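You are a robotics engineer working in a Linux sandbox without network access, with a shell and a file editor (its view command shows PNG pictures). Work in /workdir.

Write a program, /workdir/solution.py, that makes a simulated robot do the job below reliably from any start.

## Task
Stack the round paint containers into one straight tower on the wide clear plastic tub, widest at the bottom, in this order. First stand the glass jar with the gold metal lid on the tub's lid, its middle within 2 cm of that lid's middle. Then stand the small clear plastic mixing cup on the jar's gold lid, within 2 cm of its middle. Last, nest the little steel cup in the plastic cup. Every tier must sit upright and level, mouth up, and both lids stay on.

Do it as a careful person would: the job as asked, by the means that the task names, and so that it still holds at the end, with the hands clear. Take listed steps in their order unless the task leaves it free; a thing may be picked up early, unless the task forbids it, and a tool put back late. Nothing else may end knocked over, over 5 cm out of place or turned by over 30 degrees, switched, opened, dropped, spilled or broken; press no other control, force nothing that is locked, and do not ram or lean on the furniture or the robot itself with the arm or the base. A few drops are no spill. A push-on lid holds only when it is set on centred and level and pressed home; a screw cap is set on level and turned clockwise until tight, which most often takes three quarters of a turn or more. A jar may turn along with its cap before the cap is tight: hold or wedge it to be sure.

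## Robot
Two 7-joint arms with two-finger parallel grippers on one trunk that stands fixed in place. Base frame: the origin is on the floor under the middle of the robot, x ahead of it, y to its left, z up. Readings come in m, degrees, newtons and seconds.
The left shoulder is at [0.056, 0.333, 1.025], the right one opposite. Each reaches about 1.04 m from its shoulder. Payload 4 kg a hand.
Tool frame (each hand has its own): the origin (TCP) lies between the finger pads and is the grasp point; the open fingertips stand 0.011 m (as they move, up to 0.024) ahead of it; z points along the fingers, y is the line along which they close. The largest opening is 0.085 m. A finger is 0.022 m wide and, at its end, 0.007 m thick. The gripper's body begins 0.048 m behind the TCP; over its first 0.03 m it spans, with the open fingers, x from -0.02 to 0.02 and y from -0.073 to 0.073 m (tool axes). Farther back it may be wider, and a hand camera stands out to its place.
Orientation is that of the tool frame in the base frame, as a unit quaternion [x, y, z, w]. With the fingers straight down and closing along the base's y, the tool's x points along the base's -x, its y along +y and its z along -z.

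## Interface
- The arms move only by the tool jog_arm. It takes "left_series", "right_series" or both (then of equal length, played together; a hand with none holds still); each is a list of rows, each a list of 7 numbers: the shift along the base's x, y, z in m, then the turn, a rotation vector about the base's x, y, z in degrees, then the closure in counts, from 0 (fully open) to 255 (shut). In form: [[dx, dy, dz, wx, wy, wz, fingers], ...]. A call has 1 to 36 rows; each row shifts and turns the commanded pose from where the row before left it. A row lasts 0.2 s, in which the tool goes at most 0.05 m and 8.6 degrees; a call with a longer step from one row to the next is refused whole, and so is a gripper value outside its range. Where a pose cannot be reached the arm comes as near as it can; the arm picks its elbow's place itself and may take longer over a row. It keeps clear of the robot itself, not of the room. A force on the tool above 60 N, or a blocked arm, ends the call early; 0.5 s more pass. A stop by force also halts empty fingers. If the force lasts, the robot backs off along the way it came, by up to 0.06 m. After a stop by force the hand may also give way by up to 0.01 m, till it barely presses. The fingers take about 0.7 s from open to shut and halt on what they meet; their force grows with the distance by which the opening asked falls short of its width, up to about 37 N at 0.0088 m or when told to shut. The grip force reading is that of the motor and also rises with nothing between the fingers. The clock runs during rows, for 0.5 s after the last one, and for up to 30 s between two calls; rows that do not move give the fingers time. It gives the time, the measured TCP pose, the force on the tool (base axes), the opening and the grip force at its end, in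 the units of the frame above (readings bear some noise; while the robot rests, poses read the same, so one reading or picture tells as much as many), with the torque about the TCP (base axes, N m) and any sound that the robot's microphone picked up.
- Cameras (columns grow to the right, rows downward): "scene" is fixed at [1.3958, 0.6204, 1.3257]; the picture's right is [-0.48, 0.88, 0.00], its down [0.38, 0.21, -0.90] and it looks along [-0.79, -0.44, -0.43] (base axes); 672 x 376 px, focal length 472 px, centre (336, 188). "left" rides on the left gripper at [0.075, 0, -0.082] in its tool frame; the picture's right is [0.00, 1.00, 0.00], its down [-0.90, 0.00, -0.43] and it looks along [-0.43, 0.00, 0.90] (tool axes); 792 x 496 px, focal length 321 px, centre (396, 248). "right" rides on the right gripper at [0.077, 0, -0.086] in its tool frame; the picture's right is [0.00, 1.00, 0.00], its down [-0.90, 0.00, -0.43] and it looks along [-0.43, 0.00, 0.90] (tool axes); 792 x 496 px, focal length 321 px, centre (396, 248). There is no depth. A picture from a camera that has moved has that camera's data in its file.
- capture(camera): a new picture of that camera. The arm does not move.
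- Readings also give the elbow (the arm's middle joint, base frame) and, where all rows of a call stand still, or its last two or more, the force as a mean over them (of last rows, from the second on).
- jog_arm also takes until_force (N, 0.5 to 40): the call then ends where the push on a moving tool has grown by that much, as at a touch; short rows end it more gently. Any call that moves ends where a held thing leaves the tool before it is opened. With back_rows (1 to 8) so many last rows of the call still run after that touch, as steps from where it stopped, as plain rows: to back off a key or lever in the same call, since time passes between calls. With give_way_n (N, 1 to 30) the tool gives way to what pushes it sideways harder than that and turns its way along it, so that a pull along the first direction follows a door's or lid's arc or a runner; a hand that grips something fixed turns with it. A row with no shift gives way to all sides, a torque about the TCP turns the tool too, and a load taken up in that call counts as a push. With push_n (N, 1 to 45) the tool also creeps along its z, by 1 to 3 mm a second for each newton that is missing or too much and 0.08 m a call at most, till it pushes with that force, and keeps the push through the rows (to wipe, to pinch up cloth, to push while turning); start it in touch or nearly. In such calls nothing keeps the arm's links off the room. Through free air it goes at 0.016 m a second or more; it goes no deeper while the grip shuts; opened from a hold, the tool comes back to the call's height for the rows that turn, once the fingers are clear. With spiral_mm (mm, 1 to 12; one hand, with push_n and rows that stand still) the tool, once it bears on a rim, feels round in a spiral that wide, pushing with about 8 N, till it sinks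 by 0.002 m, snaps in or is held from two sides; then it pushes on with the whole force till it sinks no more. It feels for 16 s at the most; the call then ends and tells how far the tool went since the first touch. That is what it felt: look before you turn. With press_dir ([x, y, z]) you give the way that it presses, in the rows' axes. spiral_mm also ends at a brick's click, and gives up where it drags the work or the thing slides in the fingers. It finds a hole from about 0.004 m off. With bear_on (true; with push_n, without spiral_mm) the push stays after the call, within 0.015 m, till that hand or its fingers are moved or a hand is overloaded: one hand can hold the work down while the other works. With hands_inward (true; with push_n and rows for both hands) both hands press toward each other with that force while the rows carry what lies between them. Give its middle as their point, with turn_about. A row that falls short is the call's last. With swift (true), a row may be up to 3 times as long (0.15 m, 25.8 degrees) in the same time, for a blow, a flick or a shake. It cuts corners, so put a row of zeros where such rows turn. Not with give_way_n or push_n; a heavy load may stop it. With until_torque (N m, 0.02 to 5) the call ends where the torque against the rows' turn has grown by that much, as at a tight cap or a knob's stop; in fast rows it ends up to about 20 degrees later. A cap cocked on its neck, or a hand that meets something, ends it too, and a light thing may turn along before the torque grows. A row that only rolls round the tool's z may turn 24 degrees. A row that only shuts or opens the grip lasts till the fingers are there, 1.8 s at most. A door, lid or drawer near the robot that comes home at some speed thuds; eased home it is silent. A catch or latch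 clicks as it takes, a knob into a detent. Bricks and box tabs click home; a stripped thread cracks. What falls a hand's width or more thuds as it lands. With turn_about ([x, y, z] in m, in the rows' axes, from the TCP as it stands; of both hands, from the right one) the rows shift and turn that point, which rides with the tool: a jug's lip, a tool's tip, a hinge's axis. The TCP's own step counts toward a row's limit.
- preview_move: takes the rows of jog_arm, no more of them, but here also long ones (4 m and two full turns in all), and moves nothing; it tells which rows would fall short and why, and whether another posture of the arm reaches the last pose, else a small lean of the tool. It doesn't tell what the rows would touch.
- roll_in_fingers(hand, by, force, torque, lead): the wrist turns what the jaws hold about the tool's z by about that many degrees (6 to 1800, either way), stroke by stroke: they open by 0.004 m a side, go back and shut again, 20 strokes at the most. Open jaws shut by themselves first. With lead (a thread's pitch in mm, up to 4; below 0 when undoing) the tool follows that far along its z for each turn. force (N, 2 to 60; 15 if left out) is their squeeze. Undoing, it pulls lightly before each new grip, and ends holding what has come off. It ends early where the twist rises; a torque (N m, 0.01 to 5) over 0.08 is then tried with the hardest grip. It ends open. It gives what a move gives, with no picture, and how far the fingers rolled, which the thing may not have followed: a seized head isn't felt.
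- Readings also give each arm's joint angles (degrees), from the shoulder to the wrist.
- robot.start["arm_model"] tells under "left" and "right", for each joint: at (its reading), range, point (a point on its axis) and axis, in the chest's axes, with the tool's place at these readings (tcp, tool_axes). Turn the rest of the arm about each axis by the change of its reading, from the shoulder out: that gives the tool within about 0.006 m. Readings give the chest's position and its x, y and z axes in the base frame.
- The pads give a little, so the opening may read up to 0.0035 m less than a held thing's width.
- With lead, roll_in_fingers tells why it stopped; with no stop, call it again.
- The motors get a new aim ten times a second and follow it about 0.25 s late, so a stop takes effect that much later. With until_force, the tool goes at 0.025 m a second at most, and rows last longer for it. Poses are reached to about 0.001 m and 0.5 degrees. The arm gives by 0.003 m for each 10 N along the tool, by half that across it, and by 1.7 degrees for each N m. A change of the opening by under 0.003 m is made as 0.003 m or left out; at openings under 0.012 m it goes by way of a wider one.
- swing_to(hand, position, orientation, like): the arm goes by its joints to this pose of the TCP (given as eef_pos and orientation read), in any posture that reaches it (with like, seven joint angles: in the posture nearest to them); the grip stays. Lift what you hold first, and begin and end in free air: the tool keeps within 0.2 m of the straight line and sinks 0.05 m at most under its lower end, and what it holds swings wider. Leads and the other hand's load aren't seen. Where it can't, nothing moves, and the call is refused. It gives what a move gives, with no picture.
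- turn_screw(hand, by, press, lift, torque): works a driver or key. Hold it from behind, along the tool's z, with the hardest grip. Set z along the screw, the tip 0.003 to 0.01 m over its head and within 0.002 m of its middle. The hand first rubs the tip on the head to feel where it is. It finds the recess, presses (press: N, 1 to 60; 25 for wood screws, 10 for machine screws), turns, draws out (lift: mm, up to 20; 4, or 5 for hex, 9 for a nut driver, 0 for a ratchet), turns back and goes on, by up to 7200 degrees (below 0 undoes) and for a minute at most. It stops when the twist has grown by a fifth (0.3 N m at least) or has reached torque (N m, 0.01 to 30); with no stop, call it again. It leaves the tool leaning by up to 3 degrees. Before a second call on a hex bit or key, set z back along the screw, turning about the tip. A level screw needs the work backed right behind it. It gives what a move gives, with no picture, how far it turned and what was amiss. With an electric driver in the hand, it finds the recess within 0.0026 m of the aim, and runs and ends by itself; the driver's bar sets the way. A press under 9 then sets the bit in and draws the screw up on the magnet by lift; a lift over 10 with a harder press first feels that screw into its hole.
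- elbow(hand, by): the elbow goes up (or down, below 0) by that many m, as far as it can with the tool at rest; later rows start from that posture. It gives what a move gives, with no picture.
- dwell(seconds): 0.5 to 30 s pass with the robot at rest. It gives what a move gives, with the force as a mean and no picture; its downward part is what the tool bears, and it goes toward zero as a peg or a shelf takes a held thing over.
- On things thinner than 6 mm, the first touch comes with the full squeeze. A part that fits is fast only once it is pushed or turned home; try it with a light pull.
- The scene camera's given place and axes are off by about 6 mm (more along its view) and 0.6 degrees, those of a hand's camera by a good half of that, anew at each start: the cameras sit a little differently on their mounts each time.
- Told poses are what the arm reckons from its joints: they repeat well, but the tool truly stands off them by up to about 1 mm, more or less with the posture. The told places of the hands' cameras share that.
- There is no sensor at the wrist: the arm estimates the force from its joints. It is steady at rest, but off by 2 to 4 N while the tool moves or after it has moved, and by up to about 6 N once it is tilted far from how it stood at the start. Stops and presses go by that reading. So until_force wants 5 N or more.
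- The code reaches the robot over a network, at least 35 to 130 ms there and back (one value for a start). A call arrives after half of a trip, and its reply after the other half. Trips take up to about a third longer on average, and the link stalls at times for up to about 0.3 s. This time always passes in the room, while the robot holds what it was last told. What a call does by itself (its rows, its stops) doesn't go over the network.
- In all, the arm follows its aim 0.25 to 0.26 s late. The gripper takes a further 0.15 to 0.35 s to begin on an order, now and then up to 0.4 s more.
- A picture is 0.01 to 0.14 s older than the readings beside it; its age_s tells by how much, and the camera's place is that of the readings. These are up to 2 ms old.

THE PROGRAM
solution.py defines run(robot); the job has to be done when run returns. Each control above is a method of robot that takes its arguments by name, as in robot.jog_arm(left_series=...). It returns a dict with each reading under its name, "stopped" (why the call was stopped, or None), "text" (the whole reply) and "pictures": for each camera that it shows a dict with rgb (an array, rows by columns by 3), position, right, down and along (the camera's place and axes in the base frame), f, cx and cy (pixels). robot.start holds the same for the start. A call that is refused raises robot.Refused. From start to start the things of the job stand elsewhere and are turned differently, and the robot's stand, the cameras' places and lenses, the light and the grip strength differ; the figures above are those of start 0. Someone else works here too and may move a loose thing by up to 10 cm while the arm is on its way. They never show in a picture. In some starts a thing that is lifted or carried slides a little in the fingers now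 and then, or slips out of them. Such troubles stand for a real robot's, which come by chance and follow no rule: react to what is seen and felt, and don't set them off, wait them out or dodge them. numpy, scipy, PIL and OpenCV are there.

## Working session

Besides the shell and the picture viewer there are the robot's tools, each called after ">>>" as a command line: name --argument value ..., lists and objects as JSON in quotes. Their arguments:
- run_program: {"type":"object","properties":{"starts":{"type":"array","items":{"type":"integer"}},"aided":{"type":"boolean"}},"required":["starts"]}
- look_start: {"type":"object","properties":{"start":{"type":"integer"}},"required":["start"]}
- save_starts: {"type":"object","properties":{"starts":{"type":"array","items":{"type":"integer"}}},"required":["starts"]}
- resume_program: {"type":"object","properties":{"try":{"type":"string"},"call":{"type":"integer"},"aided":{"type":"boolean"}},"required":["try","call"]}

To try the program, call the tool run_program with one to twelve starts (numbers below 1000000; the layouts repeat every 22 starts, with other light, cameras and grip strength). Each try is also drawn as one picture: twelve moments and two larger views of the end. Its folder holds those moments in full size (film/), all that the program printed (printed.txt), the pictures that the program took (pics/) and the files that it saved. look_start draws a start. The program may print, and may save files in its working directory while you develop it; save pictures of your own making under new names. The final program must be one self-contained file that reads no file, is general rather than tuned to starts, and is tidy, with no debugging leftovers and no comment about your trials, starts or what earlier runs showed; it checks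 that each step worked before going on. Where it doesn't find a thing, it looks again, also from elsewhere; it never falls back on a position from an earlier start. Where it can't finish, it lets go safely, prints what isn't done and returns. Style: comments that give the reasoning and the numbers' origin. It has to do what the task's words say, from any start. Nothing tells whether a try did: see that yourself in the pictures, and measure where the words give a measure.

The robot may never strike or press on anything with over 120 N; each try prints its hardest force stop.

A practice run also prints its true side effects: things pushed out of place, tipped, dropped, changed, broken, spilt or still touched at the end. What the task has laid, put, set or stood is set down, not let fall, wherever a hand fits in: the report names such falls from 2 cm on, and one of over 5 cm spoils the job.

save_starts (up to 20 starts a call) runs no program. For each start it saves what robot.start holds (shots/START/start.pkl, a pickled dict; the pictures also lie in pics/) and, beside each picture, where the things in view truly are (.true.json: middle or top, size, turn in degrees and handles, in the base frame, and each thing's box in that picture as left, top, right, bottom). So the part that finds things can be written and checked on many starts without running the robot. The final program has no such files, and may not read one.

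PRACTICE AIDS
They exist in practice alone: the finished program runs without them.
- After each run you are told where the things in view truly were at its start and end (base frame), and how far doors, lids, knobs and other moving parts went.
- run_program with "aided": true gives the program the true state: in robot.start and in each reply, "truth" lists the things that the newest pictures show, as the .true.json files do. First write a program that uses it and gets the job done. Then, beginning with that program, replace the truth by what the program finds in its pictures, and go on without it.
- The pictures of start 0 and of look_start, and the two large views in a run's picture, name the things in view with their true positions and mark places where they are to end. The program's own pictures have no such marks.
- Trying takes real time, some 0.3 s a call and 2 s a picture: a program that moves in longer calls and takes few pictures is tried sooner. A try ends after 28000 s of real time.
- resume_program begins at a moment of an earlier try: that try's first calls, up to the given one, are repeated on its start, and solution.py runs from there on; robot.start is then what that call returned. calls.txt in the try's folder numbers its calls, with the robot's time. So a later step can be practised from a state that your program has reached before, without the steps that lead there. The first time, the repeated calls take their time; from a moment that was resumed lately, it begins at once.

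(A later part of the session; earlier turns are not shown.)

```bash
        beside = np.linalg.norm(middles[..., :2] - columns[:, :2], axis=2) - columns[:, 2]
        over = middles[..., 2] - columns[:, 3]
        return (np.hypot(np.maximum(beside, 0), np.maximum(over, 0)) - radii).min(0)


def rim_in_tool(kind, tilt):
    """Where the middle of the rim should lie in the tool frame when it is held."""
    sin, cos = np.sin(np.radians(tilt)), np.cos(np.radians(tilt))
    up = np.array([sin, 0, -cos])
    if kind is JAR:
        # By the glass, as deep as the palm (0.048 m behind the TCP) lets the lid's edge come.
        return min((0.044 - kind.radius * sin) / cos, 0.04) * up
    if kind is CUP:
        # Its rim at the upper part of the pads, with room to slide before it is lost.
        return np.array([0, 0, 0.007]) + 0.007 * up
    # The fingers do not fit into the plastic cup, so they take only the steel cup's top 8 mm.
    # With less than 6 mm of pad beyond the rim, it squirts off the pads' rounded corners.
    from_tip = 0.0063
    from_edge = np.clip((0.008 - from_tip * cos) / sin, 0.0055, 0.011)
    return np.array([from_edge - 0.011, 0, tip_ahead(2 * kind.radius) - from_tip])


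def fingers_under_tcp(tool, opening):
    """How far the fingertips' lowest corner hangs under the TCP."""
    return 0.011 * abs(tool[2, 0]) - tip_ahead(opening) * tool[2, 2]


E
cat > dev/p4_job.py <<'E'
# ---------------------------------------------------------------------------------- the job

# Survey poses of the left hand (x, y, z, yaw, tilt), mirrored for the right one. They cover
# AREA from 0.4 m up, and their different headings are what reveals the cameras' mounts.
SURVEY = ((0.44, 0.20, 1.11, 0, 30), (0.64, 0.15, 1.10, -35, 45),
          (0.75, 0.20, 1.10, 0, 40), (0.56, 0.30, 1.10, 35, 35))


class Job:
    def __init__(self, robot):
        self.robot = robot
        self.arms = [Arm(robot, "left"), Arm(robot, "right")]
        self.rim = dict.fromkeys((TUB, JAR, CUP, STEEL, POT))  # last seen middles of the rims
        self.clutter = []
        self.load = None  # while something is held: its arm, its kind, its rim in the tool frame

    # ------------------------------------------------------------------ what stands where

    def stacked(self, kind):
        """Whether it was last seen on the tier below, safely inside the 2 cm allowed."""
        rim, below = self.rim[kind], self.rim[BELOW[kind]]
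        return (rim is not None and below is not None and apart(rim, below) < 0.013
                and abs(rim[2] - below[2] - kind.rise) < 0.008)

    def remaining(self):
        return list(itertools.dropwhile(self.stacked, BELOW))

    def survey(self, shift=0.0):
        """Pictures of the whole bench, by hand; shift moves the viewpoints for a new search."""
        views = []
        for arm in self.arms:
            views.append([])
            arm.tag = 'survey'  # dev
            for x, y, z, yaw, tilt in SURVEY:
                tool = tool_axes(yaw * arm.side, tilt)
                arm.move(arm.raised((x - abs(shift) / 2, (y + shift) * arm.side), tool, z), tool)
                views[-1].append(arm.look())
            arm.tag = ''  # dev
            arm.move(*arm.rest)
        return views

    def locate(self, views, kinds):
        """Find these kinds in survey pictures: on the tier below, else anywhere on the bench."""
        for kind in kinds:
            below = self.rim.get(BELOW.get(kind))
            rim = None
            if below is not None:
                rim = self.seen_on(views, kind, below)
            if rim is None:
                rim = seek_rim(views, kind, AREA, BENCH + kind.height)
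            self.rim[kind] = rim
            log('LOCATE', kind.name, rim)  # dev

    def seen_on(self, views, kind, below):
        """Its rim's middle if it stands on the tier below, whose colour then shows round it."""
        peaks = rim_peaks(views, kind, around(below, 0.03), below[2] + kind.rise, 0.001, 0.36)
        if peaks and (kind is not STEEL or colour_fits(views, kind, peaks[0][1])):
            return peaks[0][1]
        return None

    def prepare(self):
        # The hand that is farther out has the free way, and it then makes room for the other.
        for arm in sorted(self.arms, key=lambda arm: -arm.pos[1] * arm.side):
            arm.unfold()
        views = self.survey()
        for arm, mount in zip(self.arms, fit_mounts(views)):
            arm.mount = mount
            log('MOUNT', mount)  # dev
        views = sum(views, [])
        self.locate(views, list(self.rim))
        self.clutter = dark_clutter(views, [rim for rim in self.rim.values() if rim is not None])
        log('CLUTTER', len(self.clutter), np.array(self.clutter)[::8, :2].round(2) if self.clutter else '')  # dev

    def search(self, kinds):
        """Look over the bench again, each time from other places, for what is not accounted for."""
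        for shift in (0.06, -0.06, 0.15):
            self.locate(sum(self.survey(shift), []), [k for k in kinds if self.rim[k] is None])
            if all(self.rim[kind] is not None for kind in kinds):
                return
        raise Stuck("cannot find the " + " and the ".join(
            kind.name for kind in kinds if self.rim[kind] is None))

    def look(self, arm):
        """A picture in which what the hand holds is marked as hiding the view."""
        view = arm.look()
        if self.load:
            _, kind, held = self.load
            rim = arm.pos + arm.tool @ held
            view.screens.append(np.vstack([rim + (kind.radius + 0.001) * circle(24),
                                           rim + kind.foot * circle(24) - kind.height * UP]))
        return view

    def sight(self, arm, kind):
        """Measure its rim again. If it is not where it was, someone moved it: look round."""
        was, (start, tool) = self.rim[kind], arm.aim
        view = self.look(arm)
        rim = measure_rim(view, kind, was)
        ahead = np.cross(UP, tool[:, 1])
        # It goes 0.1 m at most, but may then be behind the fingers: draw back, and to the sides.
        for aside in (None, 0.0, 0.09, -0.09):
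            if rim is not None:
                break
            if aside is not None:
                height = max(start[2], self.travel_height(tool))
                arm.move(arm.raised(arm.aim[0], tool, height))
                arm.move(arm.raised(start - 0.13 * ahead + aside * tool[:, 1], tool, height))
                view = self.look(arm)
            rough = seek_rim([view], kind, around(was, 0.13), was[2])
            rim = None if rough is None else measure_rim(view, kind, rough)
        self.rim[kind] = rim
        if rim is None:
            raise Setback(f"the {kind.name} is not where it was seen")
        return apart(rim, was)

    # ------------------------------------------------------------------ choosing the grasp

    def travel_height(self, tool):
        """TCP height at which the fingers and their load pass 0.03 m over everything."""
        top = max([BENCH + 0.135] + [rim[2] for kind, rim in self.rim.items() if rim is not None
                                     and not (self.load and kind is self.load[1])])
        hang = 0.027
        if self.load:
            _, kind, held = self.load
            hang = max(hang, kind.height - (tool @ held)[2])
        return top + 0.03 + hang

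    def best_yaw(self, arm, kind, rim, tilt):
        """(cost, yaw) of the roomiest and easiest way to hold this kind with its rim there."""
        known = [(*other[:2], k.radius, other[2]) for k, other in self.rim.items()
                 if other is not None and k is not kind
                 and not (apart(other, rim) < k.radius and other[2] < rim[2] + 0.01)]
        columns = np.array(known + self.clutter).reshape(-1, 4)
        certainty = np.r_[np.ones(len(known)), np.full(len(self.clutter), 0.2)]
        straight = np.degrees(np.arctan2(*(rim - arm.shoulder)[1::-1]))
        options = [(np.inf, straight)]
        for turn in range(-70, 71, 10):
            tool = tool_axes(straight + turn, tilt)
            pos = rim - tool @ rim_in_tool(kind, tilt)
            hover = pos + 0.06 * UP
            spans = [arm.stretch(p, tool) for p in (pos, hover)]
            if min(spans) < 0.29 or max(spans) > 0.727:
                continue
            way_in = (hover + arm.raised(pos, tool, max(hover[2], BENCH + 0.3))) / 2
            gaps = np.minimum(*(arm.clearance(p, tool, kind.gape, columns) for p in (pos, way_in)))
            crowding = certainty * (np.maximum(0.04 - gaps, 0) / 0.014) ** 3
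            strain = (turn / 40) ** 2 + (max(max(spans) - 0.66, 0) / 0.04) ** 2
            options.append((strain + crowding.max(initial=0), straight + turn))
        return min(options)

    def plan(self, kind):
        """The arm, tilt and yaw for taking it. The tilt must suit the tower too; yaw may change."""
        goal = self.rim[BELOW[kind]] + kind.rise * UP
        options = []
        for arm, tilt in itertools.product(self.arms, range(10, 66, 5)):
            taking, yaw = self.best_yaw(arm, kind, self.rim[kind], tilt)
            placing, _ = self.best_yaw(arm, kind, goal, tilt)
            # Near a tilt of 30 degrees the camera looks straight down.
            options.append((taking + placing + ((tilt - 30) / 15) ** 2, arm, tilt, yaw))
        cost, arm, tilt, yaw = min(options, key=lambda option: option[0])
        log('PLAN', kind.name, cost, arm.name, tilt, yaw)  # dev
        if not np.isfinite(cost):
            raise Stuck(f"the {kind.name} or the tower is out of reach")
        return arm, tilt, yaw

    def travel(self, arm, pos, tool):
        """Up, across over everything, and down to a pose."""
        height = self.travel_height(arm.aim[1])
        if arm.aim[0][2] < height - 0.005:
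            arm.move(arm.raised(*arm.aim, height), step=0.025)
        if pos[2] < height - 0.005:
            arm.move(arm.raised(pos, tool, height), tool)
        arm.move(pos, tool)

    def withdraw(self, arm):
        if apart(arm.pos, arm.rest[0]) > 0.01:
            self.travel(arm, *arm.rest)

    # ------------------------------------------------------------------ taking and placing

    def approach(self, arm, kind, tilt, yaw):
        """Bring the open fingers round it, looking three times. False if it was moved meanwhile."""
        tool = tool_axes(yaw, tilt)
        offset = -tool @ rim_in_tool(kind, tilt)
        clear = fingers_under_tcp(tool, kind.gape) - offset[2]  # the tips are then at rim height
        arm.open_to(kind.gape)
        self.travel(arm, self.rim[kind] + offset + (clear + 0.04) * UP, tool)
        for height in (0.04, 0.012):
            before = arm.aim[0]
            if self.sight(arm, kind) > 0.008 or np.linalg.norm(arm.aim[0] - before) > 0.001:
                return False
            if height > 0.02:
                arm.move(self.rim[kind] + offset + (clear + 0.012) * UP, step=0.015)
        pos = self.rim[kind] + offset
        arm.move(pos + (clear + 0.006) * UP)
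        if arm.move(pos, step=0.005, touch=7):
            arm.move(arm.pos + 0.04 * UP)
            return False
        arm.settle(pos, 0.0007 if kind is STEEL else 0.0015)
        rim = measure_rim(arm.look(), kind, self.rim[kind], reach=0.006)
        if rim is None or apart(rim, self.rim[kind]) > 0.003:
            arm.move(pos + (clear + 0.04) * UP, step=0.015)
            return False
        return True

    def check_load(self):
        """Measure how it lies in the fingers now; tell how far it has slid down since last time."""
        arm, kind, held = self.load
        expected = arm.pos + arm.tool @ held
        rim = measure_rim(arm.look(), kind, expected, sunk=np.arange(-0.004, 0.021, 0.002))
        if rim is None or arm.opening < kind.squeeze + 0.002:
            raise Setback(f"the {kind.name} is not in the fingers as it should be")
        self.load = arm, kind, arm.tool.T @ (rim - arm.pos)
        return expected[2] - rim[2]

    def take(self, kind):
        for _ in range(6):
            arm, tilt, yaw = self.plan(kind)
            for other in self.arms:
                if other is not arm:
                    self.withdraw(other)
            if self.approach(arm, kind, tilt, yaw):
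                break
        else:
            raise Setback(f"the fingers did not get round the {kind.name}")
        arm.open_to(kind.squeeze)
        # Closing centres it between the pads; its height is that at which it stood.
        self.load = arm, kind, arm.tool.T @ (self.rim[kind] - arm.pos) * (1, 0, 1)
        if not -0.007 < arm.opening - 2 * kind.radius < 0.003:
            raise Setback(f"the fingers closed to {arm.opening:.3f} m on the {kind.name}")
        arm.move(arm.aim[0] + 0.03 * UP, step=0.012)
        self.check_load()
        return arm, tilt

    def set_down(self, rim):
        """Lower the load till it stands with its rim there, and let go."""
        arm, kind, held = self.load
        pos = rim - arm.tool @ held
        arm.move(pos + 0.006 * UP, step=0.012)
        arm.settle(pos + 0.006 * UP, 0.0015)
        # At 1 mm a row, the 0.25 s by which the stop is late adds only 4 N to the touch.
        arm.move(pos - 0.004 * UP, step=0.001, touch=5)
        self.release()

    def nest(self, mouth):
        """Lower the steel cup into the plastic one till the fingertips are just over its rim."""
        arm, kind, held = self.load
        pos = mouth - arm.tool @ held
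        # 1.5 mm allow for the arm's error in height: touching fingers would drag the light cup.
        pos[2] = mouth[2] + fingers_under_tcp(arm.tool, arm.opening) + 0.0015
        arm.move(pos + 0.018 * UP, step=0.012)
        arm.settle(pos + 0.018 * UP, 0.001)
        arm.move(pos + 0.002 * UP, step=0.004)
        arm.settle(pos + 0.002 * UP, 0.0008)
        arm.move(pos, step=0.001)
        arm.settle(pos, 0.0004)
        log('NEST err', (arm.pos - pos) * 1000); arm.look()  # dev
        self.release()

    def release(self):
        """Open the fingers and lift them clear of the rim."""
        arm, kind, held = self.load
        self.rim[kind] = arm.pos + arm.tool @ held
        arm.open_to(kind.gape)
        self.load = None
        clear = self.rim[kind][2] + fingers_under_tcp(arm.tool, kind.gape) + 0.03
        arm.move(arm.aim[0] + max(clear - arm.pos[2], 0.02) * UP, step=0.012)

    def place(self, arm, kind, tilt):
        below = BELOW[kind]
        for _ in range(4):
            goal = self.rim[below] + kind.rise * UP
            cost, yaw = self.best_yaw(arm, kind, goal, tilt)
            if not np.isfinite(cost):
                raise Setback(f"the {below.name} is now out of this grasp's reach")
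            tool = tool_axes(yaw, tilt)
            # Stop short of the tower, so that the camera sees its top past the load.
            over = self.rim[below] + (kind.height + 0.015) * UP - tool @ self.load[2]
            short = {JAR: 0.11, CUP: 0.07, STEEL: 0.05}[kind]
            stop = over - short * heading(yaw)
            self.travel(arm, stop, tool)
            if self.sight(arm, below) < 0.02 and np.linalg.norm(arm.aim[0] - stop) < 0.001:
                break
        else:
            raise Setback(f"the {below.name} does not stay where it was seen")
        self.check_load()
        over = self.rim[below] + (kind.height + 0.015) * UP - arm.tool @ self.load[2]
        if over[2] > arm.aim[0][2] + 0.004:  # it has slid down: first make up for that
            arm.move(np.array([*arm.aim[0][:2], over[2]]))
        arm.move(over, step=0.02)
        if kind is STEEL:
            self.nest(self.rim[below])
        else:
            self.set_down(self.rim[below] + kind.rise * UP)

    def inspect(self, arm, kind):
        """Look at the new top of the tower: it must show at the height and place that is due."""
        below = BELOW[kind]
        view = arm.look()
        due = np.array([*self.rim[kind][:2], self.rim[below][2] + kind.rise])
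        self.rim[kind] = measure_rim(view, kind, due, reach=0.02)
        if kind is STEEL:
            self.rim[CUP] = measure_rim(view, CUP, self.rim[CUP], reach=0.02)
        log('RESULT', kind.name, self.rim[kind], self.rim[below])  # dev
        if not self.stacked(kind):
            raise Setback(f"the {kind.name} does not stand on the {below.name} as it should")

    def recover(self):
        """After a setback: put down whatever is still held, and get the hands out of the way."""
        if self.load:
            arm, kind, held = self.load
            if arm.opening > kind.squeeze + 0.002:
                rim = self.rim[kind]
                self.travel(arm, rim + 0.02 * UP - arm.tool @ held, arm.aim[1])
                self.set_down(rim)
            else:
                self.rim[kind] = self.load = None
        for arm in self.arms:
            self.withdraw(arm)
            arm.open_to(0.085)

    def build(self):
        self.prepare()
        for _ in range(12):
            if not self.remaining():
                return
            kind = self.remaining()[0]
            try:
                if any(self.rim[k] is None for k in (TUB, BELOW[kind], kind)):
                    self.search([k for k in self.rim if k in (TUB, BELOW[kind], kind)])
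                    continue
                arm, tilt = self.take(kind)
                self.place(arm, kind, tilt)
                self.inspect(arm, kind)
            except Setback as setback:
                print(f"{setback}; trying again")
                log('SETBACK', setback)  # dev
                self.recover()
        raise Stuck("too many tries went wrong")


def run(robot):
    job = Job(robot)
    try:
        job.build()
    except (Setback, Stuck, robot.Refused) as trouble:
        print(f"stopping: {trouble}")
    try:
        job.recover()
    except (Setback, robot.Refused) as trouble:
        print(f"could not withdraw: {trouble}")
    for kind in job.remaining():
        print(f"not done: the {kind.name} is not on the {BELOW[kind].name}")
    print([(t['name'][:7], t['tilt']) for t in robot.capture(camera='scene').get('truth') or [] if 'mixing' in t['name']])  # dev
E
cat > dev/build.sh <<'E'
cd /workdir; cat dev/p[0-9]*.py > dev/full.py
if [ "$1" = final ]; then grep -v '  # dev$' dev/full.py > solution.py; else cp dev/full.py solution.py; fi
python3 -c "import ast;ast.parse(open('solution.py').read())"; wc -l solution.py
E
sh dev/build.sh; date
```

```text
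835 solution.py
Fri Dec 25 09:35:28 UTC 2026
```

>>> run_program --starts '[24,28,29,31]' --aided true

```text
start 24: the program ran to its end; ended at 176 s after 105 calls; force stops 0; side effects: none; picture: runs/008_start24/film.png
truly, at the start (base frame, m): waste paint jar middle [0.81, -0.359, 0.85], turned 100.0 degrees; rinsing tub's lid middle [0.701, -0.002, 0.887], turned -18.0 degrees; plastic mixing cup middle [0.578, -0.097, 0.821], turned 61.0 degrees; waste jar's lid middle [0.81, -0.359, 0.897], turned 100.0 degrees; small steel mixing cup middle [0.627, 0.111, 0.81], turned -9.0 degrees; rinsing tub middle [0.701, -0.002, 0.843], turned -18.0 degrees
truly, at the end (base frame, m): waste paint jar middle [0.7, -0.002, 0.938], turned 129.0 degrees; rinsing tub's lid middle [0.701, -0.002, 0.887], turned -18.0 degrees; plastic mixing cup middle [0.699, -0.003, 1.012], turned 64.0 degrees; waste jar's lid middle [0.7, -0.002, 0.985], turned 129.0 degrees; small steel mixing cup middle [0.7, -0.002, 1.024], turned -22.0 degrees
[('plastic', 0), ('small s', 6)]

start 28: the program ran to its end; ended at 177 s after 101 calls; force stops 0; side effects: none; picture: runs/008_start28/film.png
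truly, at the start (base frame, m): waste paint jar middle [0.746, -0.108, 0.85], turned -158.0 degrees; rinsing tub's lid middle [0.735, 0.033, 0.887], turned -59.0 degrees; plastic mixing cup middle [0.716, 0.279, 0.821], turned -76.0 degrees; waste jar's lid middle [0.746, -0.108, 0.897], turned -158.0 degrees; small steel mixing cup middle [0.79, 0.184, 0.81], turned -79.0 degrees
truly, at the end (base frame, m): waste paint jar middle [0.734, 0.033, 0.938], turned -158.0 degrees; rinsing tub's lid middle [0.735, 0.033, 0.887], turned -59.0 degrees; plastic mixing cup middle [0.735, 0.033, 1.012], turned -93.0 degrees; waste jar's lid middle [0.734, 0.033, 0.985], turned -158.0 degrees; small steel mixing cup middle [0.735, 0.033, 1.02], turned -93.0 degrees
[('plastic', 0), ('small s', 3)]

start 29: the program ran to its end; ended at 190 s after 108 calls; force stops 0; side effects: none; picture: runs/008_start29/film.png
truly, at the start (base frame, m): waste paint jar middle [0.679, -0.239, 0.85], turned -37.0 degrees; rinsing tub's lid middle [0.708, 0.177, 0.887], turned 147.0 degrees; plastic mixing cup middle [0.776, 0.489, 0.821], turned 141.0 degrees; waste jar's lid middle [0.679, -0.239, 0.897], turned -37.0 degrees; small steel mixing cup middle [0.711, 0.328, 0.81], turned -131.0 degrees
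truly, at the end (base frame, m): waste paint jar middle [0.707, 0.178, 0.938], turned -9.0 degrees; rinsing tub's lid middle [0.708, 0.177, 0.887], turned 148.0 degrees; plastic mixing cup middle [0.706, 0.176, 1.012], turned 130.0 degrees; waste jar's lid middle [0.707, 0.178, 0.985], turned -9.0 degrees; small steel mixing cup middle [0.706, 0.177, 1.02], turned -122.0 degrees
[('plastic', 0), ('small s', 5)]

start 31: the program ran to its end; ended at 200 s after 113 calls; force stops 0; side effects: none; picture: runs/008_start31/film.png
truly, at the start (base frame, m): waste paint jar middle [0.767, -0.247, 0.85], turned 118.0 degrees; rinsing tub's lid middle [0.639, 0.033, 0.887], turned 92.0 degrees; plastic mixing cup middle [0.526, 0.348, 0.821], turned 124.0 degrees; waste jar's lid middle [0.767, -0.247, 0.897], turned 118.0 degrees; small steel mixing cup middle [0.565, 0.135, 0.81], turned -93.0 degrees
truly, at the end (base frame, m): waste paint jar middle [0.639, 0.033, 0.938], turned 143.0 degrees; rinsing tub's lid middle [0.639, 0.033, 0.887], turned 92.0 degrees; plastic mixing cup middle [0.637, 0.032, 1.012], turned 109.0 degrees; waste jar's lid middle [0.639, 0.033, 0.985], turned 143.0 degrees; small steel mixing cup middle [0.638, 0.031, 1.021], turned -106.0 degrees
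truly, parts that move: outlet pressure needle turns from -135 (shut) to 135 (open) degrees: -63 at the start, -63 to -63 on the way, -63 at the end; pressure regulator knob turns from 0 (shut) to 300 (open) degrees: 120 at the start, 120 to 120 on the way, 120 at the end; compressor's power switch turns from -12 (shut) to 12 (open) degrees: 12 at the start, 12 to 12 on the way, 12 at the end
[('plastic', 0), ('small s', 7)]
```

```bash
cd /workdir; ls; ls runs | tail -20; cat dev/build.sh; cat dev/p1_head.py dev/p2_vision.py
```

```text
dev
pics
runs
shots
solution.py
start0
004_start4
004_start5
004_start6
004_start7
004_start8
004_start9
005_start2
006_start2
007_start22
007_start23
007_start25
007_start26
007_start27
007_start30
007_start32
007_start41
008_start24
008_start28
008_start29
008_start31
cd /workdir; cat dev/p[0-9]*.py > dev/full.py
if [ "$1" = final ]; then grep -v '  # dev$' dev/full.py > solution.py; else cp dev/full.py solution.py; fi
python3 -c "import ast;ast.parse(open('solution.py').read())"; wc -l solution.py
"""Stack the paint containers: tub, glass jar, plastic cup, and the steel cup nested in that.

All four are round, so each is found by its rim: a circle of known size at a known height.
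The hands work with their cameras on top and lean outward, which lengthens their reach and
lets the camera look nearly straight down on the grasp. Every move is followed by a look,
and the next step is chosen from what that look shows.
"""
import itertools
from collections import namedtuple

import cv2
import numpy as np
from scipy import ndimage
from scipy.optimize import least_squares
from scipy.spatial.transform import Rotation
import json, time  # dev
LOG = open('log.txt', 'w'); SHOTS = []; TRUTH = {}  # dev
def log(*a): print(*[np.round(x, 4).tolist() if isinstance(x, np.ndarray) else round(float(x), 4) if isinstance(x, float) else x for x in a], file=LOG, flush=True)  # dev

UP = np.array([0.0, 0.0, 1.0])
BENCH = 0.80                      # height of the bench top
AREA = (0.36, 1.20, -0.70, 0.70)  # x and y limits of the bench within the arms' reach

# The containers' measures in m, lids included. edges: radii of the circles that the rim shows
# from above. rise: how far its rim stands over that of the tier below. gape and squeeze: the
# openings for coming down round it and for holding it. The jar takes the whole squeeze; the thin
# plastic cup gets only some 12 N.
Kind = namedtuple("Kind", "name radius foot height edges rise gape squeeze")
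TUB = Kind("tub", 0.048, 0.038, 0.088, (0.0475,), None, None, None)
JAR = Kind("jar", 0.036, 0.036, 0.103, (0.0342,), 0.103, 0.085, 0.050)
CUP = Kind("plastic cup", 0.022, 0.015, 0.042, (0.0191, 0.0217), 0.042, 0.068, 0.036)
STEEL = Kind("steel cup", 0.0185, 0.010, 0.021, (0.0177,), 0.0, 0.060, 0.031)
POT = Kind("paint pot", 0.024, 0.021, 0.030, (0.0215,), None, None, None)  # only in the way
BELOW = {JAR: TUB, CUP: JAR, STEEL: CUP}  # in the order of stacking

# Limits on a rim's colour against its surroundings, as logarithms of ratios, which light and
# colour cast leave alone: (brightness, redness, blueness). Clear plastic greys the olive bench
# (bluer by 0.1 to 0.3), gold is yellower (-0.2 to -0.4), the steel cup mirrors the dim room
# (darker by 0.8), and the pot of the same size gives itself away by its paint (redder by 1.3).
COLOUR = {TUB: ((-0.5, 0.6), (-0.3, 0.3), (0.10, 1.0)),
          JAR: ((-1.2, 1.2), (-0.3, 0.5), (-1.2, -0.04)),
          CUP: ((-0.45, 0.3), (-0.3, 0.3), (0.02, 1.0)),
          STEEL: ((-2.5, -0.35), (-0.3, 0.6), (-0.5, 0.7)),
          POT: ((-1.6, 0.2), (0.7, 2.5), (-1.2, 0.8))}


class Setback(Exception):
    """A step went wrong in a way that looking again and another try may mend."""


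class Stuck(Exception):
    """The job cannot be finished."""


def apart(a, b):
    """Distance between two points as seen from above."""
    return np.hypot(a[0] - b[0], a[1] - b[1])


def heading(yaw):
    return np.array([np.cos(np.radians(yaw)), np.sin(np.radians(yaw)), 0.0])


def circle(count):
    return np.array([heading(a) for a in np.linspace(0, 360, count, endpoint=False)])


def tool_axes(yaw, tilt):
    """Tool axes (columns) with the fingers leaning by tilt from straight down toward yaw.

    The fingers close along a level line, so the lean does not tip what they hold.
    """
    sin, cos = np.sin(np.radians(tilt)), np.cos(np.radians(tilt))
    x, z = cos * heading(yaw) + sin * UP, sin * heading(yaw) - cos * UP
    return np.column_stack([x, np.cross(z, x), z])


def tip_ahead(opening):
    """The fingers swing on 0.057 m links: the tips are 0.011 m ahead when open, 0.024 shut."""
    return np.sqrt(0.057 ** 2 - (opening / 2 - 0.005) ** 2) - 0.032


# ---------------------------------------------------------------------------------- seeing

class View:
    """A hand camera's picture, with the camera's place and the hand's state at that time."""

    def __init__(self, picture, tcp, tool, opening, mount):
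        self.rgb = picture["rgb"].astype(np.float32)
        self.f = picture["f"]
        self.centre = np.array([picture["cx"], picture["cy"]]) - 0.5  # pixel middles are whole
        self.told_pos = np.array(picture["position"])
        self.told_axes = np.column_stack([picture[k] for k in ("right", "down", "along")])
        self.tcp, self.tool, self.opening = tcp, tool, opening
        self.screens = []  # outlines of further things that hide the view
        self.remount(mount)

    def remount(self, mount):
        """Correct the told camera pose by a shift and a rotation vector in its own axes."""
        self.pos = self.told_pos + self.told_axes @ mount[:3]
        self.axes = self.told_axes @ Rotation.from_rotvec(mount[3:]).as_matrix()

    def project(self, points):
        seen = (points - self.pos) @ self.axes
        return self.centre + self.f * seen[..., :2] / np.maximum(seen[..., 2:], 1e-3)

    def on_plane(self, pixels, z):
        flat = (pixels - self.centre) / self.f
        ray = flat @ self.axes[:, :2].T + self.axes[:, 2]
        return self.pos + ray * (z - self.pos[2]) / ray[..., 2:]

    def steepness(self, points):
        """Cosine of the angle between straight down and the line of sight."""
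        return (self.pos[2] - points[..., 2]) / np.linalg.norm(points - self.pos, axis=-1)

    def colours(self, points, image=None):
        pixels = self.project(points).astype(np.float32)
        return cv2.remap(self.rgb if image is None else image, pixels, None, cv2.INTER_LINEAR,
                         borderMode=cv2.BORDER_REPLICATE)

    def visible(self, points):
        """Which of the points lie in the picture and not behind the hand or what it holds."""
        half, tip = self.opening / 2, tip_ahead(self.opening)
        boxes = [((-0.012, 0.012), (half - 0.0005, half + 0.009), (tip - 0.04, tip + 0.001)),
                 ((-0.015, 0.015), (half + 0.004, half + 0.017), (tip - 0.06, tip - 0.012)),
                 ((-0.02, 0.02), (half + 0.003, half + 0.034), (-0.07, tip - 0.042)),
                 ((-0.02, 0.021), (0, 0.075), (-0.078, -0.056))]  # pad, finger, links, palm
        outlines = list(self.screens)
        for (x, y, z), side in itertools.product(boxes, (1, -1)):
            box = list(itertools.product(np.linspace(*x, 9), y, np.linspace(*z, 13)))
            outlines.append(self.tcp + np.multiply(box, (1, side, 1)) @ self.tool.T)
        free = np.ones(self.rgb.shape[:2], np.float32)
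        level = points[..., 2].min()
        for outline in outlines:
            over = outline[outline[:, 2] > level - 0.003]  # what is lower hides nothing
            if len(over) > 2:
                hull = cv2.convexHull(np.round(self.project(over)).astype(np.int32))
                cv2.fillConvexPoly(free, hull, 0)
        pixels = self.project(points).astype(np.float32)
        return cv2.remap(free, pixels, None, cv2.INTER_LINEAR) > 0.99


def grid(box, z, step):
    x, y = np.meshgrid(np.arange(*box[:2], step), np.arange(*box[2:], step), indexing="ij")
    return np.dstack([x, y, np.full_like(x, z)])


def shrink(mask, size):
    return cv2.erode(mask.astype(np.uint8), np.ones((size, size), np.uint8))


def vertex(before, at, after):
    """Where the parabola through three samples peaks, in steps from the middle one."""
    return 0.5 * (before - after) / min(before - 2 * at + after, -1e-9)


def between_cells(score, i, j):
    """The shift from cell i, j to the true top of the peak there."""
    return np.array([vertex(*score[i - 1:i + 2, j]), vertex(*score[i, j - 1:j + 2]), 0.0])


def bench_matches(views):
    """Specks and print on the bench that two views share, as (view, pixels, view, pixels)."""
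    step, half = 0.001, 12  # patches of 25 mm, sought 12 mm round: thrice the cameras' error
    points = grid(AREA, BENCH, step)
    maps = []
    for view in views:
        grey = np.log(view.colours(points).sum(2) + 30)
        detail = cv2.GaussianBlur(grey, (0, 0), 1.2) - cv2.GaussianBlur(grey, (0, 0), 6)
        usable = np.zeros(grey.shape, bool)
        usable[1:-1, 1:-1] = (view.visible(points) & (view.steepness(points) > 0.63))[1:-1, 1:-1]
        maps.append((view, detail, shrink(usable, 4 * half + 3)))
    matches = []
    for (one, a, in_a), (other, b, in_b) in itertools.combinations(maps, 2):
        corners = cv2.goodFeaturesToTrack(a, 60, 0.005, 20, mask=in_a & in_b, blockSize=7)
        pairs = []
        for j, i in [] if corners is None else corners[:, 0].astype(int):
            fit = cv2.matchTemplate(
                b[i - 2 * half:i + 2 * half + 1, j - 2 * half:j + 2 * half + 1],
                a[i - half:i + half + 1, j - half:j + half + 1], cv2.TM_CCOEFF_NORMED)
            best = np.unravel_index(fit.argmax(), fit.shape)
            if fit[best] > 0.8 and 0 < min(best) and max(best) < 2 * half:
                shift = np.array([best[0] - half, best[1] - half, 0]) + between_cells(fit, *best)
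                pairs.append((points[i, j], points[i, j] + step * shift))
        if pairs:
            here, there = np.swapaxes(pairs, 0, 1)
            matches.append((one, one.project(here), other, other.project(there)))
    return matches


def pad_matches(views):
    """Points on the edges of the finger pads and where one hand's pictures truly show them."""
    view = views[0]
    # In the mean of the pictures the fingers stay sharp while the background blurs.
    grey = np.log(np.mean([v.rgb.sum(2) for v in views], axis=0) + 30)
    grey = cv2.GaussianBlur(grey, (0, 0), 1.0)
    y, z = view.opening / 2, tip_ahead(view.opening)
    # From, to, and the way to the lighter side: the pale strip's long and back edges, and the
    # dark rubber's lower and front edges. The rubber is 1.3 mm thick and 37.5 mm long.
    edges = [((0.011, y + 0.0013, z - 0.035), (0.011, y + 0.0013, z - 0.004), (0, 1, 0)),
             ((0.011, y + 0.002, z - 0.0375), (0.011, y + 0.006, z - 0.0375), (0, 0, 2)),
             ((-0.011, y, z - 0.034), (-0.011, y, z - 0.006), (0, -1, 0)),
             ((-0.006, y, z), (0.006, y, z), (0, -1, 0))]
    sides = np.array([[(np.linspace(a, b, 8) + off * np.array(lighter)) * (1, side, 1)
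                       for a, b, lighter in edges for side in (1, -1)]
                      for off in (0.0003, -0.0003)])
    sides = view.tcp + sides.reshape(2, -1, 3) @ view.tool.T
    best = np.zeros(3)
    for step in (0.0005, 0.0001):
        shifts = best + step * np.mgrid[-9:10, -9:10, -9:10].reshape(3, -1).T
        light, dark = (view.colours(side + shifts[:, None], grey) for side in sides)
        best = shifts[np.tanh(3 * (light - dark)).sum(1).argmax()]
    points = sides.mean(0)[::4]
    return view, points, view.project(points + best)


def fit_mounts(views_by_hand):
    """How each camera truly sits: nesting has 2 mm of play, the told places are 4 mm off.

    All views must agree on the bench's marks, and each must show its fingers where they are.
    """
    bench = bench_matches(sum(views_by_hand, []))
    pads = []
    spread = np.tile([0.004, 0.004, 0.007, 0.007, 0.007, 0.007], (2, 1))  # likely errors: m, rad

    def misfit(x):
        for mount, views in zip(x.reshape(2, 6) * spread, views_by_hand):
            for view in views:
                view.remount(mount)
        parts = [(a.on_plane(p, BENCH) - b.on_plane(q, BENCH))[:, :2] / 0.0004
                 for a, p, b, q in bench]
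        parts += [(view.project(points) - pixels) / 0.1 for view, points, pixels in pads]
        return np.concatenate([part.ravel() for part in parts] + [x])

    x = least_squares(misfit, np.zeros(12), loss="soft_l1").x
    misfit(x)  # the bench alone brings the pads near enough to be found
    pads += [pad_matches(views) for views in views_by_hand]
    x = least_squares(misfit, x, loss="soft_l1").x
    misfit(x)
    return x.reshape(2, 6) * spread


def rim_scores(views, kind, points, step):
    """For each point of a level grid: how well the pictures show this rim round it.

    Edges count by their direction, hardly by their strength, so the faint plastic rim does as
    well as the metal ones. A clean rim makes about 0.6, chance alignments up to 0.3. Flat rings
    on the bench fall apart between the views.
    """
    reach = int(max(kind.edges) / step) + 3
    x, y = np.mgrid[-reach:reach + 1, -reach:reach + 1]
    ring = sum(np.exp(-(np.hypot(x, y) - radius / step) ** 2) for radius in kind.edges)
    ring, angle = ring / ring.sum(), 2 * np.arctan2(y, x)  # doubled: either side may be lighter

    def round_ring(image, kernel):
        return cv2.filter2D(image, -1, kernel.astype(np.float32), borderType=cv2.BORDER_CONSTANT)

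    votes, seen = np.zeros((2,) + points.shape[:2])
    for view in views:
        shown = shrink(view.visible(points), 5).astype(np.float32)
        if shown.sum() < 50:
            continue
        gx, gy = np.gradient(cv2.GaussianBlur(np.log(view.colours(points) + 25), (0, 0), 1.0),
                             axis=(0, 1))
        energy = (gx * gx + gy * gy).sum(2)
        # Grain is damped, and so are the flanks of a strong edge, which keeps the peak sharp.
        floor = np.maximum(4 * np.median(energy[shown > 0]) + 1e-9,
                           0.7 * cv2.dilate(energy, np.ones((5, 5), np.uint8)))
        weight = 1.7 * shown / (energy + floor)
        trust = np.clip(2 * view.steepness(points) ** 2 - 0.6, 0, 1)  # none beyond 57 degrees
        votes += trust * (round_ring(weight * (gx * gx - gy * gy).sum(2), ring * np.cos(angle))
                          + round_ring(weight * 2 * (gx * gy).sum(2), ring * np.sin(angle)))
        seen += trust * round_ring(shown, ring)
    return np.where(seen > 0.25, votes / (seen + 0.2), 0)  # a short arc proves little


def rim_peaks(views, kind, box, z, step, least):
    """(score, middle) of the rims at height z within the box, the best first."""
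    pad = kind.radius + 4 * step
    points = grid(np.add(box, (-pad, pad, -pad, pad)), z, step)
    score = rim_scores(views, kind, points, step)
    tops = (score == ndimage.maximum_filter(score, int(kind.radius / step))) & (score > least)
    found = [(score[i, j], points[i, j] + step * between_cells(score, i, j))
             for i, j in np.argwhere(tops)
             if box[0] < points[i, j, 0] < box[1] and box[2] < points[i, j, 1] < box[3]]
    return sorted(found, key=lambda peak: -peak[0])


def around(point, reach):
    return point[0] - reach, point[0] + reach, point[1] - reach, point[1] + reach


def colour_fits(views, kind, middle):
    """Whether the inside of this rim differs from its surroundings as that kind's does."""
    radii = kind.radius * np.array([0.3, 0.5, 0.7, 0.85, 1.4, 1.7])
    points = middle + radii[:, None, None] * circle(24)
    tints = []
    for view in views:
        shown, colour = view.visible(points), np.log(view.colours(points) + 5)
        if shown[:4].mean() > 0.4 and shown[4:].mean() > 0.2 and view.steepness(middle) > 0.6:
            red, green, blue = (colour[:4][shown[:4]] - np.median(colour[4:][shown[4:]], 0)).T
            tints.append((np.median(green), np.percentile(red - green, 90),
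                          np.median(blue - green)))
    if tints: log('      tint', kind.name, middle, np.median(tints, 0).round(2))  # dev
    return bool(tints) and all(low < tint < high for tint, (low, high)
                               in zip(np.median(tints, 0), COLOUR[kind]))


def seek_rim(views, kind, box, z):
    """The middle of the best rim in the box that has the right colour too, or None."""
    for score, middle in rim_peaks(views, kind, box, z, 0.0015, 0.25)[:8]:
        log('    peak', kind.name, score, middle)  # dev
        if colour_fits(views, kind, middle):
            return middle
    return None


def measure_rim(view, kind, near, reach=0.012, sunk=(0.0,)):
    """The exact middle of a rim expected near a point, or None.

    With several depths in sunk, the rim's apparent size picks the one by which it is lower.
    """
    fits = []
    for depth in sunk:
        guess = view.on_plane(view.project(near), near[2] - depth)
        fits += rim_peaks([view], kind, around(guess, reach), guess[2], kind.radius / 45, 0.2)[:1]
    score, middle = max(fits, key=lambda fit: fit[0], default=(0, None))
    log('    rim', kind.name, score, middle, '' if middle is None else ((middle - near) * 1000).round(1))  # dev
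    return middle if score > 0.33 else None


def dark_clutter(views, containers):
    """Columns (x, y, radius, top) on solid dark patches, such as the airbrush stand's foot.

    Paper, tape and sticks are pale and flat. A dark thing's height does not show from above,
    so it is given that of the stand, the tallest thing near the containers.
    """
    step = 0.004
    points = grid(AREA, BENCH, step)
    lightest = np.zeros(points.shape[:2])
    for view in views:
        grey = view.colours(points).sum(2)
        shown = view.visible(points) & (view.steepness(points) > 0.55)
        lightest = np.maximum(lightest, shown * grey / np.percentile(grey[shown], 70))
    dark = ndimage.binary_opening((lightest > 0) & (lightest < 0.55), np.ones((9, 9)))
    labels, _ = ndimage.label(dark)
    columns = []
    for label, (rows, cols) in enumerate(ndimage.find_objects(labels), 1):
        if max(rows.stop - rows.start, cols.stop - cols.start) * step < 0.2:  # else floor or print
            columns += [(x, y, 0.005, BENCH + 0.135)
                        for x, y, _ in points[::4, ::4][labels[::4, ::4] == label]
                        if all(apart((x, y), rim) > 0.06 for rim in containers)]
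    return columns
```

```bash
cd /workdir; cat dev/p3_motion.py
```

```text
# ---------------------------------------------------------------------------------- moving

class Arm:
    """One arm: moves to poses in the base frame and takes pictures with its camera."""

    def __init__(self, robot, name):
        self.robot, self.name = robot, name
        self.side = 1 if name == "left" else -1
        self.shoulder = np.array([0.056, 0.333 * self.side, 1.025])
        self.rest = np.array([0.40, 0.42 * self.side, 1.15]), tool_axes(0, 25)
        self.mount = np.zeros(6)
        self.closure = 0
        self.read(robot.start)
        self.aim = self.pos, self.tool  # the commanded pose, from which rows are counted

    def read(self, reply):
        self.pos = np.array(reply[self.name + "_eef_pos"])
        self.tool = Rotation.from_quat(reply[self.name + "_orientation"]).as_matrix()
        self.opening = reply[self.name + "_opening"]
        self.stopped = reply["stopped"]
        log(reply['clock'], self.name, self.pos, 'open', self.opening, 'gf', reply[self.name + '_grip_force'], 'F', reply[self.name + '_ft_force'], 'J', [int(j) for j in reply[self.name + '_joint angles']], self.stopped or '', *[l for l in reply['text'].split('\n') if not l.startswith(('left', 'right', 'chest', 'clock', 'stopped', 'truth'))][:3])  # dev

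    def jog(self, rows, **options):
        self.read(self.robot.jog_arm(**{self.name + "_series": rows}, **options))

    def unfold(self):
        """Turn the camera to the top, in the posture with the elbow up and the joints mid-way."""
        pos, tool = self.rest
        self.read(self.robot.swing_to(
            hand=self.name, position=pos.tolist(), like=[0, 0, 0, 105, 0, 50, 0],
            orientation=Rotation.from_matrix(tool).as_quat().tolist()))
        self.aim = self.pos, self.tool

    def move(self, pos, tool=None, step=0.035, touch=None):
        """Go straight to a pose, by step per row. With touch (N), tell whether it met something."""
        tool = self.aim[1] if tool is None else tool
        shift = pos - self.aim[0]
        turn = Rotation.from_matrix(tool @ self.aim[1].T).as_rotvec(degrees=True)
        count = int(max(np.linalg.norm(shift) / step, np.linalg.norm(turn) / 6)) + 1
        # Half rows at both ends soften the start and the stop for what is held.
        shares = np.array([0.5] + [1.0] * (count - 1) + [0.5]) / count
        rows = [[*(share * shift), *(share * turn), self.closure] for share in shares]
        for first in range(0, len(rows), 36):
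            self.jog(rows[first:first + 36], **({"until_force": touch} if touch else {}))
            if self.stopped:
                break
        lag = Rotation.from_matrix(tool @ self.tool.T).magnitude()
        arrived = not self.stopped and np.linalg.norm(pos - self.pos) < 0.006 and lag < 0.05
        self.aim = (pos, tool) if arrived else (self.pos, self.tool)
        if not arrived and not (touch and self.stopped and "left the tool" not in self.stopped):
            raise Setback(f"the {self.name} arm's move ended early ({self.stopped or 'reach'})")
        return not arrived

    def settle(self, pos, within=0.0005):
        """Moves end up to a millimetre off; nudge the tool till the reading is right."""
        for _ in range(4):
            if np.linalg.norm(pos - self.pos) < within:
                break
            self.aim = self.pos, self.aim[1]
            self.move(pos)

    def open_to(self, opening):
        self.closure = int(round(255 * (1 - opening / 0.085)))
        self.jog([[0, 0, 0, 0, 0, 0, self.closure]] * 2)

    def look(self):
        reply = self.robot.capture(camera=self.name)  # dev
        SHOTS.append(dict(tag=getattr(self, 'tag', ''), cam=self.name, pos=self.pos.tolist(), rot=self.tool.tolist(), opening=self.opening, truth=reply.get('truth'), mount=self.mount.tolist())); json.dump(SHOTS, open('shots.json', 'w'))  # dev
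        log('  look', len(SHOTS) - 1, *[(t['name'][:7], t['centre'], t['tilt']) for t in reply.get('truth') or [] if t['name'] in ("waste jar's lid", "plastic mixing cup", "small steel mixing cup")])  # dev
        return View(reply["pictures"][self.name], self.pos, self.tool, self.opening, self.mount)  # dev
        picture = self.robot.capture(camera=self.name)["pictures"][self.name]
        return View(picture, self.pos, self.tool, self.opening, self.mount)

    # By the arm model, the wrist is 0.31 m behind the TCP, and the upper arm and forearm are
    # 0.421 and 0.314 m long: the wrist gets 0.735 m from the shoulder, and 0.25 m near it.
    def stretch(self, pos, tool):
        return np.linalg.norm(pos - 0.31 * tool[:, 2] - self.shoulder)

    def raised(self, pos, tool, z):
        """The point over pos at height z, drawn toward the shoulder if it is out of reach."""
        pos = np.array([pos[0], pos[1], z])
        inward = (self.shoulder - pos) * (1, 1, 0) / apart(self.shoulder, pos)
        while self.stretch(pos, tool) > 0.715 and apart(self.shoulder, pos) > 0.3:
            pos = pos + 0.005 * inward
        return pos

    def clearance(self, pos, tool, opening, columns):
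        """The gap between each column (x, y, radius, top) and the hand and forearm, as balls."""
        balls = [(0, side * y, z, radius) for side in (1, -1) for y, z, radius in
                 ((opening / 2 + 0.005, 0.01, 0.014), (0.055, -0.04, 0.024), (0.05, -0.08, 0.026))]
        balls += [(0.078, 0, -0.095, 0.025), (-0.04, 0, -0.098, 0.028)]  # camera, box opposite
        balls += [(0, 0, -back, 0.048) for back in (0.11, 0.16, 0.21, 0.26, 0.31)]
        balls = np.array(balls)
        wrist, span = pos - 0.31 * tool[:, 2], self.stretch(pos, tool)
        along = (wrist - self.shoulder) / span
        across = (UP - along[2] * along) / np.hypot(*along[:2])
        out = (0.421 ** 2 - 0.314 ** 2 + span ** 2) / (2 * span)
        elbow = self.shoulder + out * along + np.sqrt(max(0.421 ** 2 - out ** 2, 0)) * across
        middles = np.vstack([pos + balls[:, :3] @ tool.T, np.linspace(wrist, elbow, 7)])[:, None]
        radii = np.r_[balls[:, 3], [0.055] * 7][:, None]
        beside = np.linalg.norm(middles[..., :2] - columns[:, :2], axis=2) - columns[:, 2]
        over = middles[..., 2] - columns[:, 3]
        return (np.hypot(np.maximum(beside, 0), np.maximum(over, 0)) - radii).min(0)


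def rim_in_tool(kind, tilt):
    """Where the middle of the rim should lie in the tool frame when it is held."""
    sin, cos = np.sin(np.radians(tilt)), np.cos(np.radians(tilt))
    up = np.array([sin, 0, -cos])
    if kind is JAR:
        # By the glass, as deep as the palm (0.048 m behind the TCP) lets the lid's edge come.
        return min((0.044 - kind.radius * sin) / cos, 0.04) * up
    if kind is CUP:
        # Its rim at the upper part of the pads, with room to slide before it is lost.
        return np.array([0, 0, 0.007]) + 0.007 * up
    # The fingers do not fit into the plastic cup, so they take only the steel cup's top 8 mm.
    # With less than 6 mm of pad beyond the rim, it squirts off the pads' rounded corners.
    from_tip = 0.0063
    from_edge = np.clip((0.008 - from_tip * cos) / sin, 0.0055, 0.011)
    return np.array([from_edge - 0.011, 0, tip_ahead(2 * kind.radius) - from_tip])


def fingers_under_tcp(tool, opening):
    """How far the fingertips' lowest corner hangs under the TCP."""
    return 0.011 * abs(tool[2, 0]) - tip_ahead(opening) * tool[2, 2]
```

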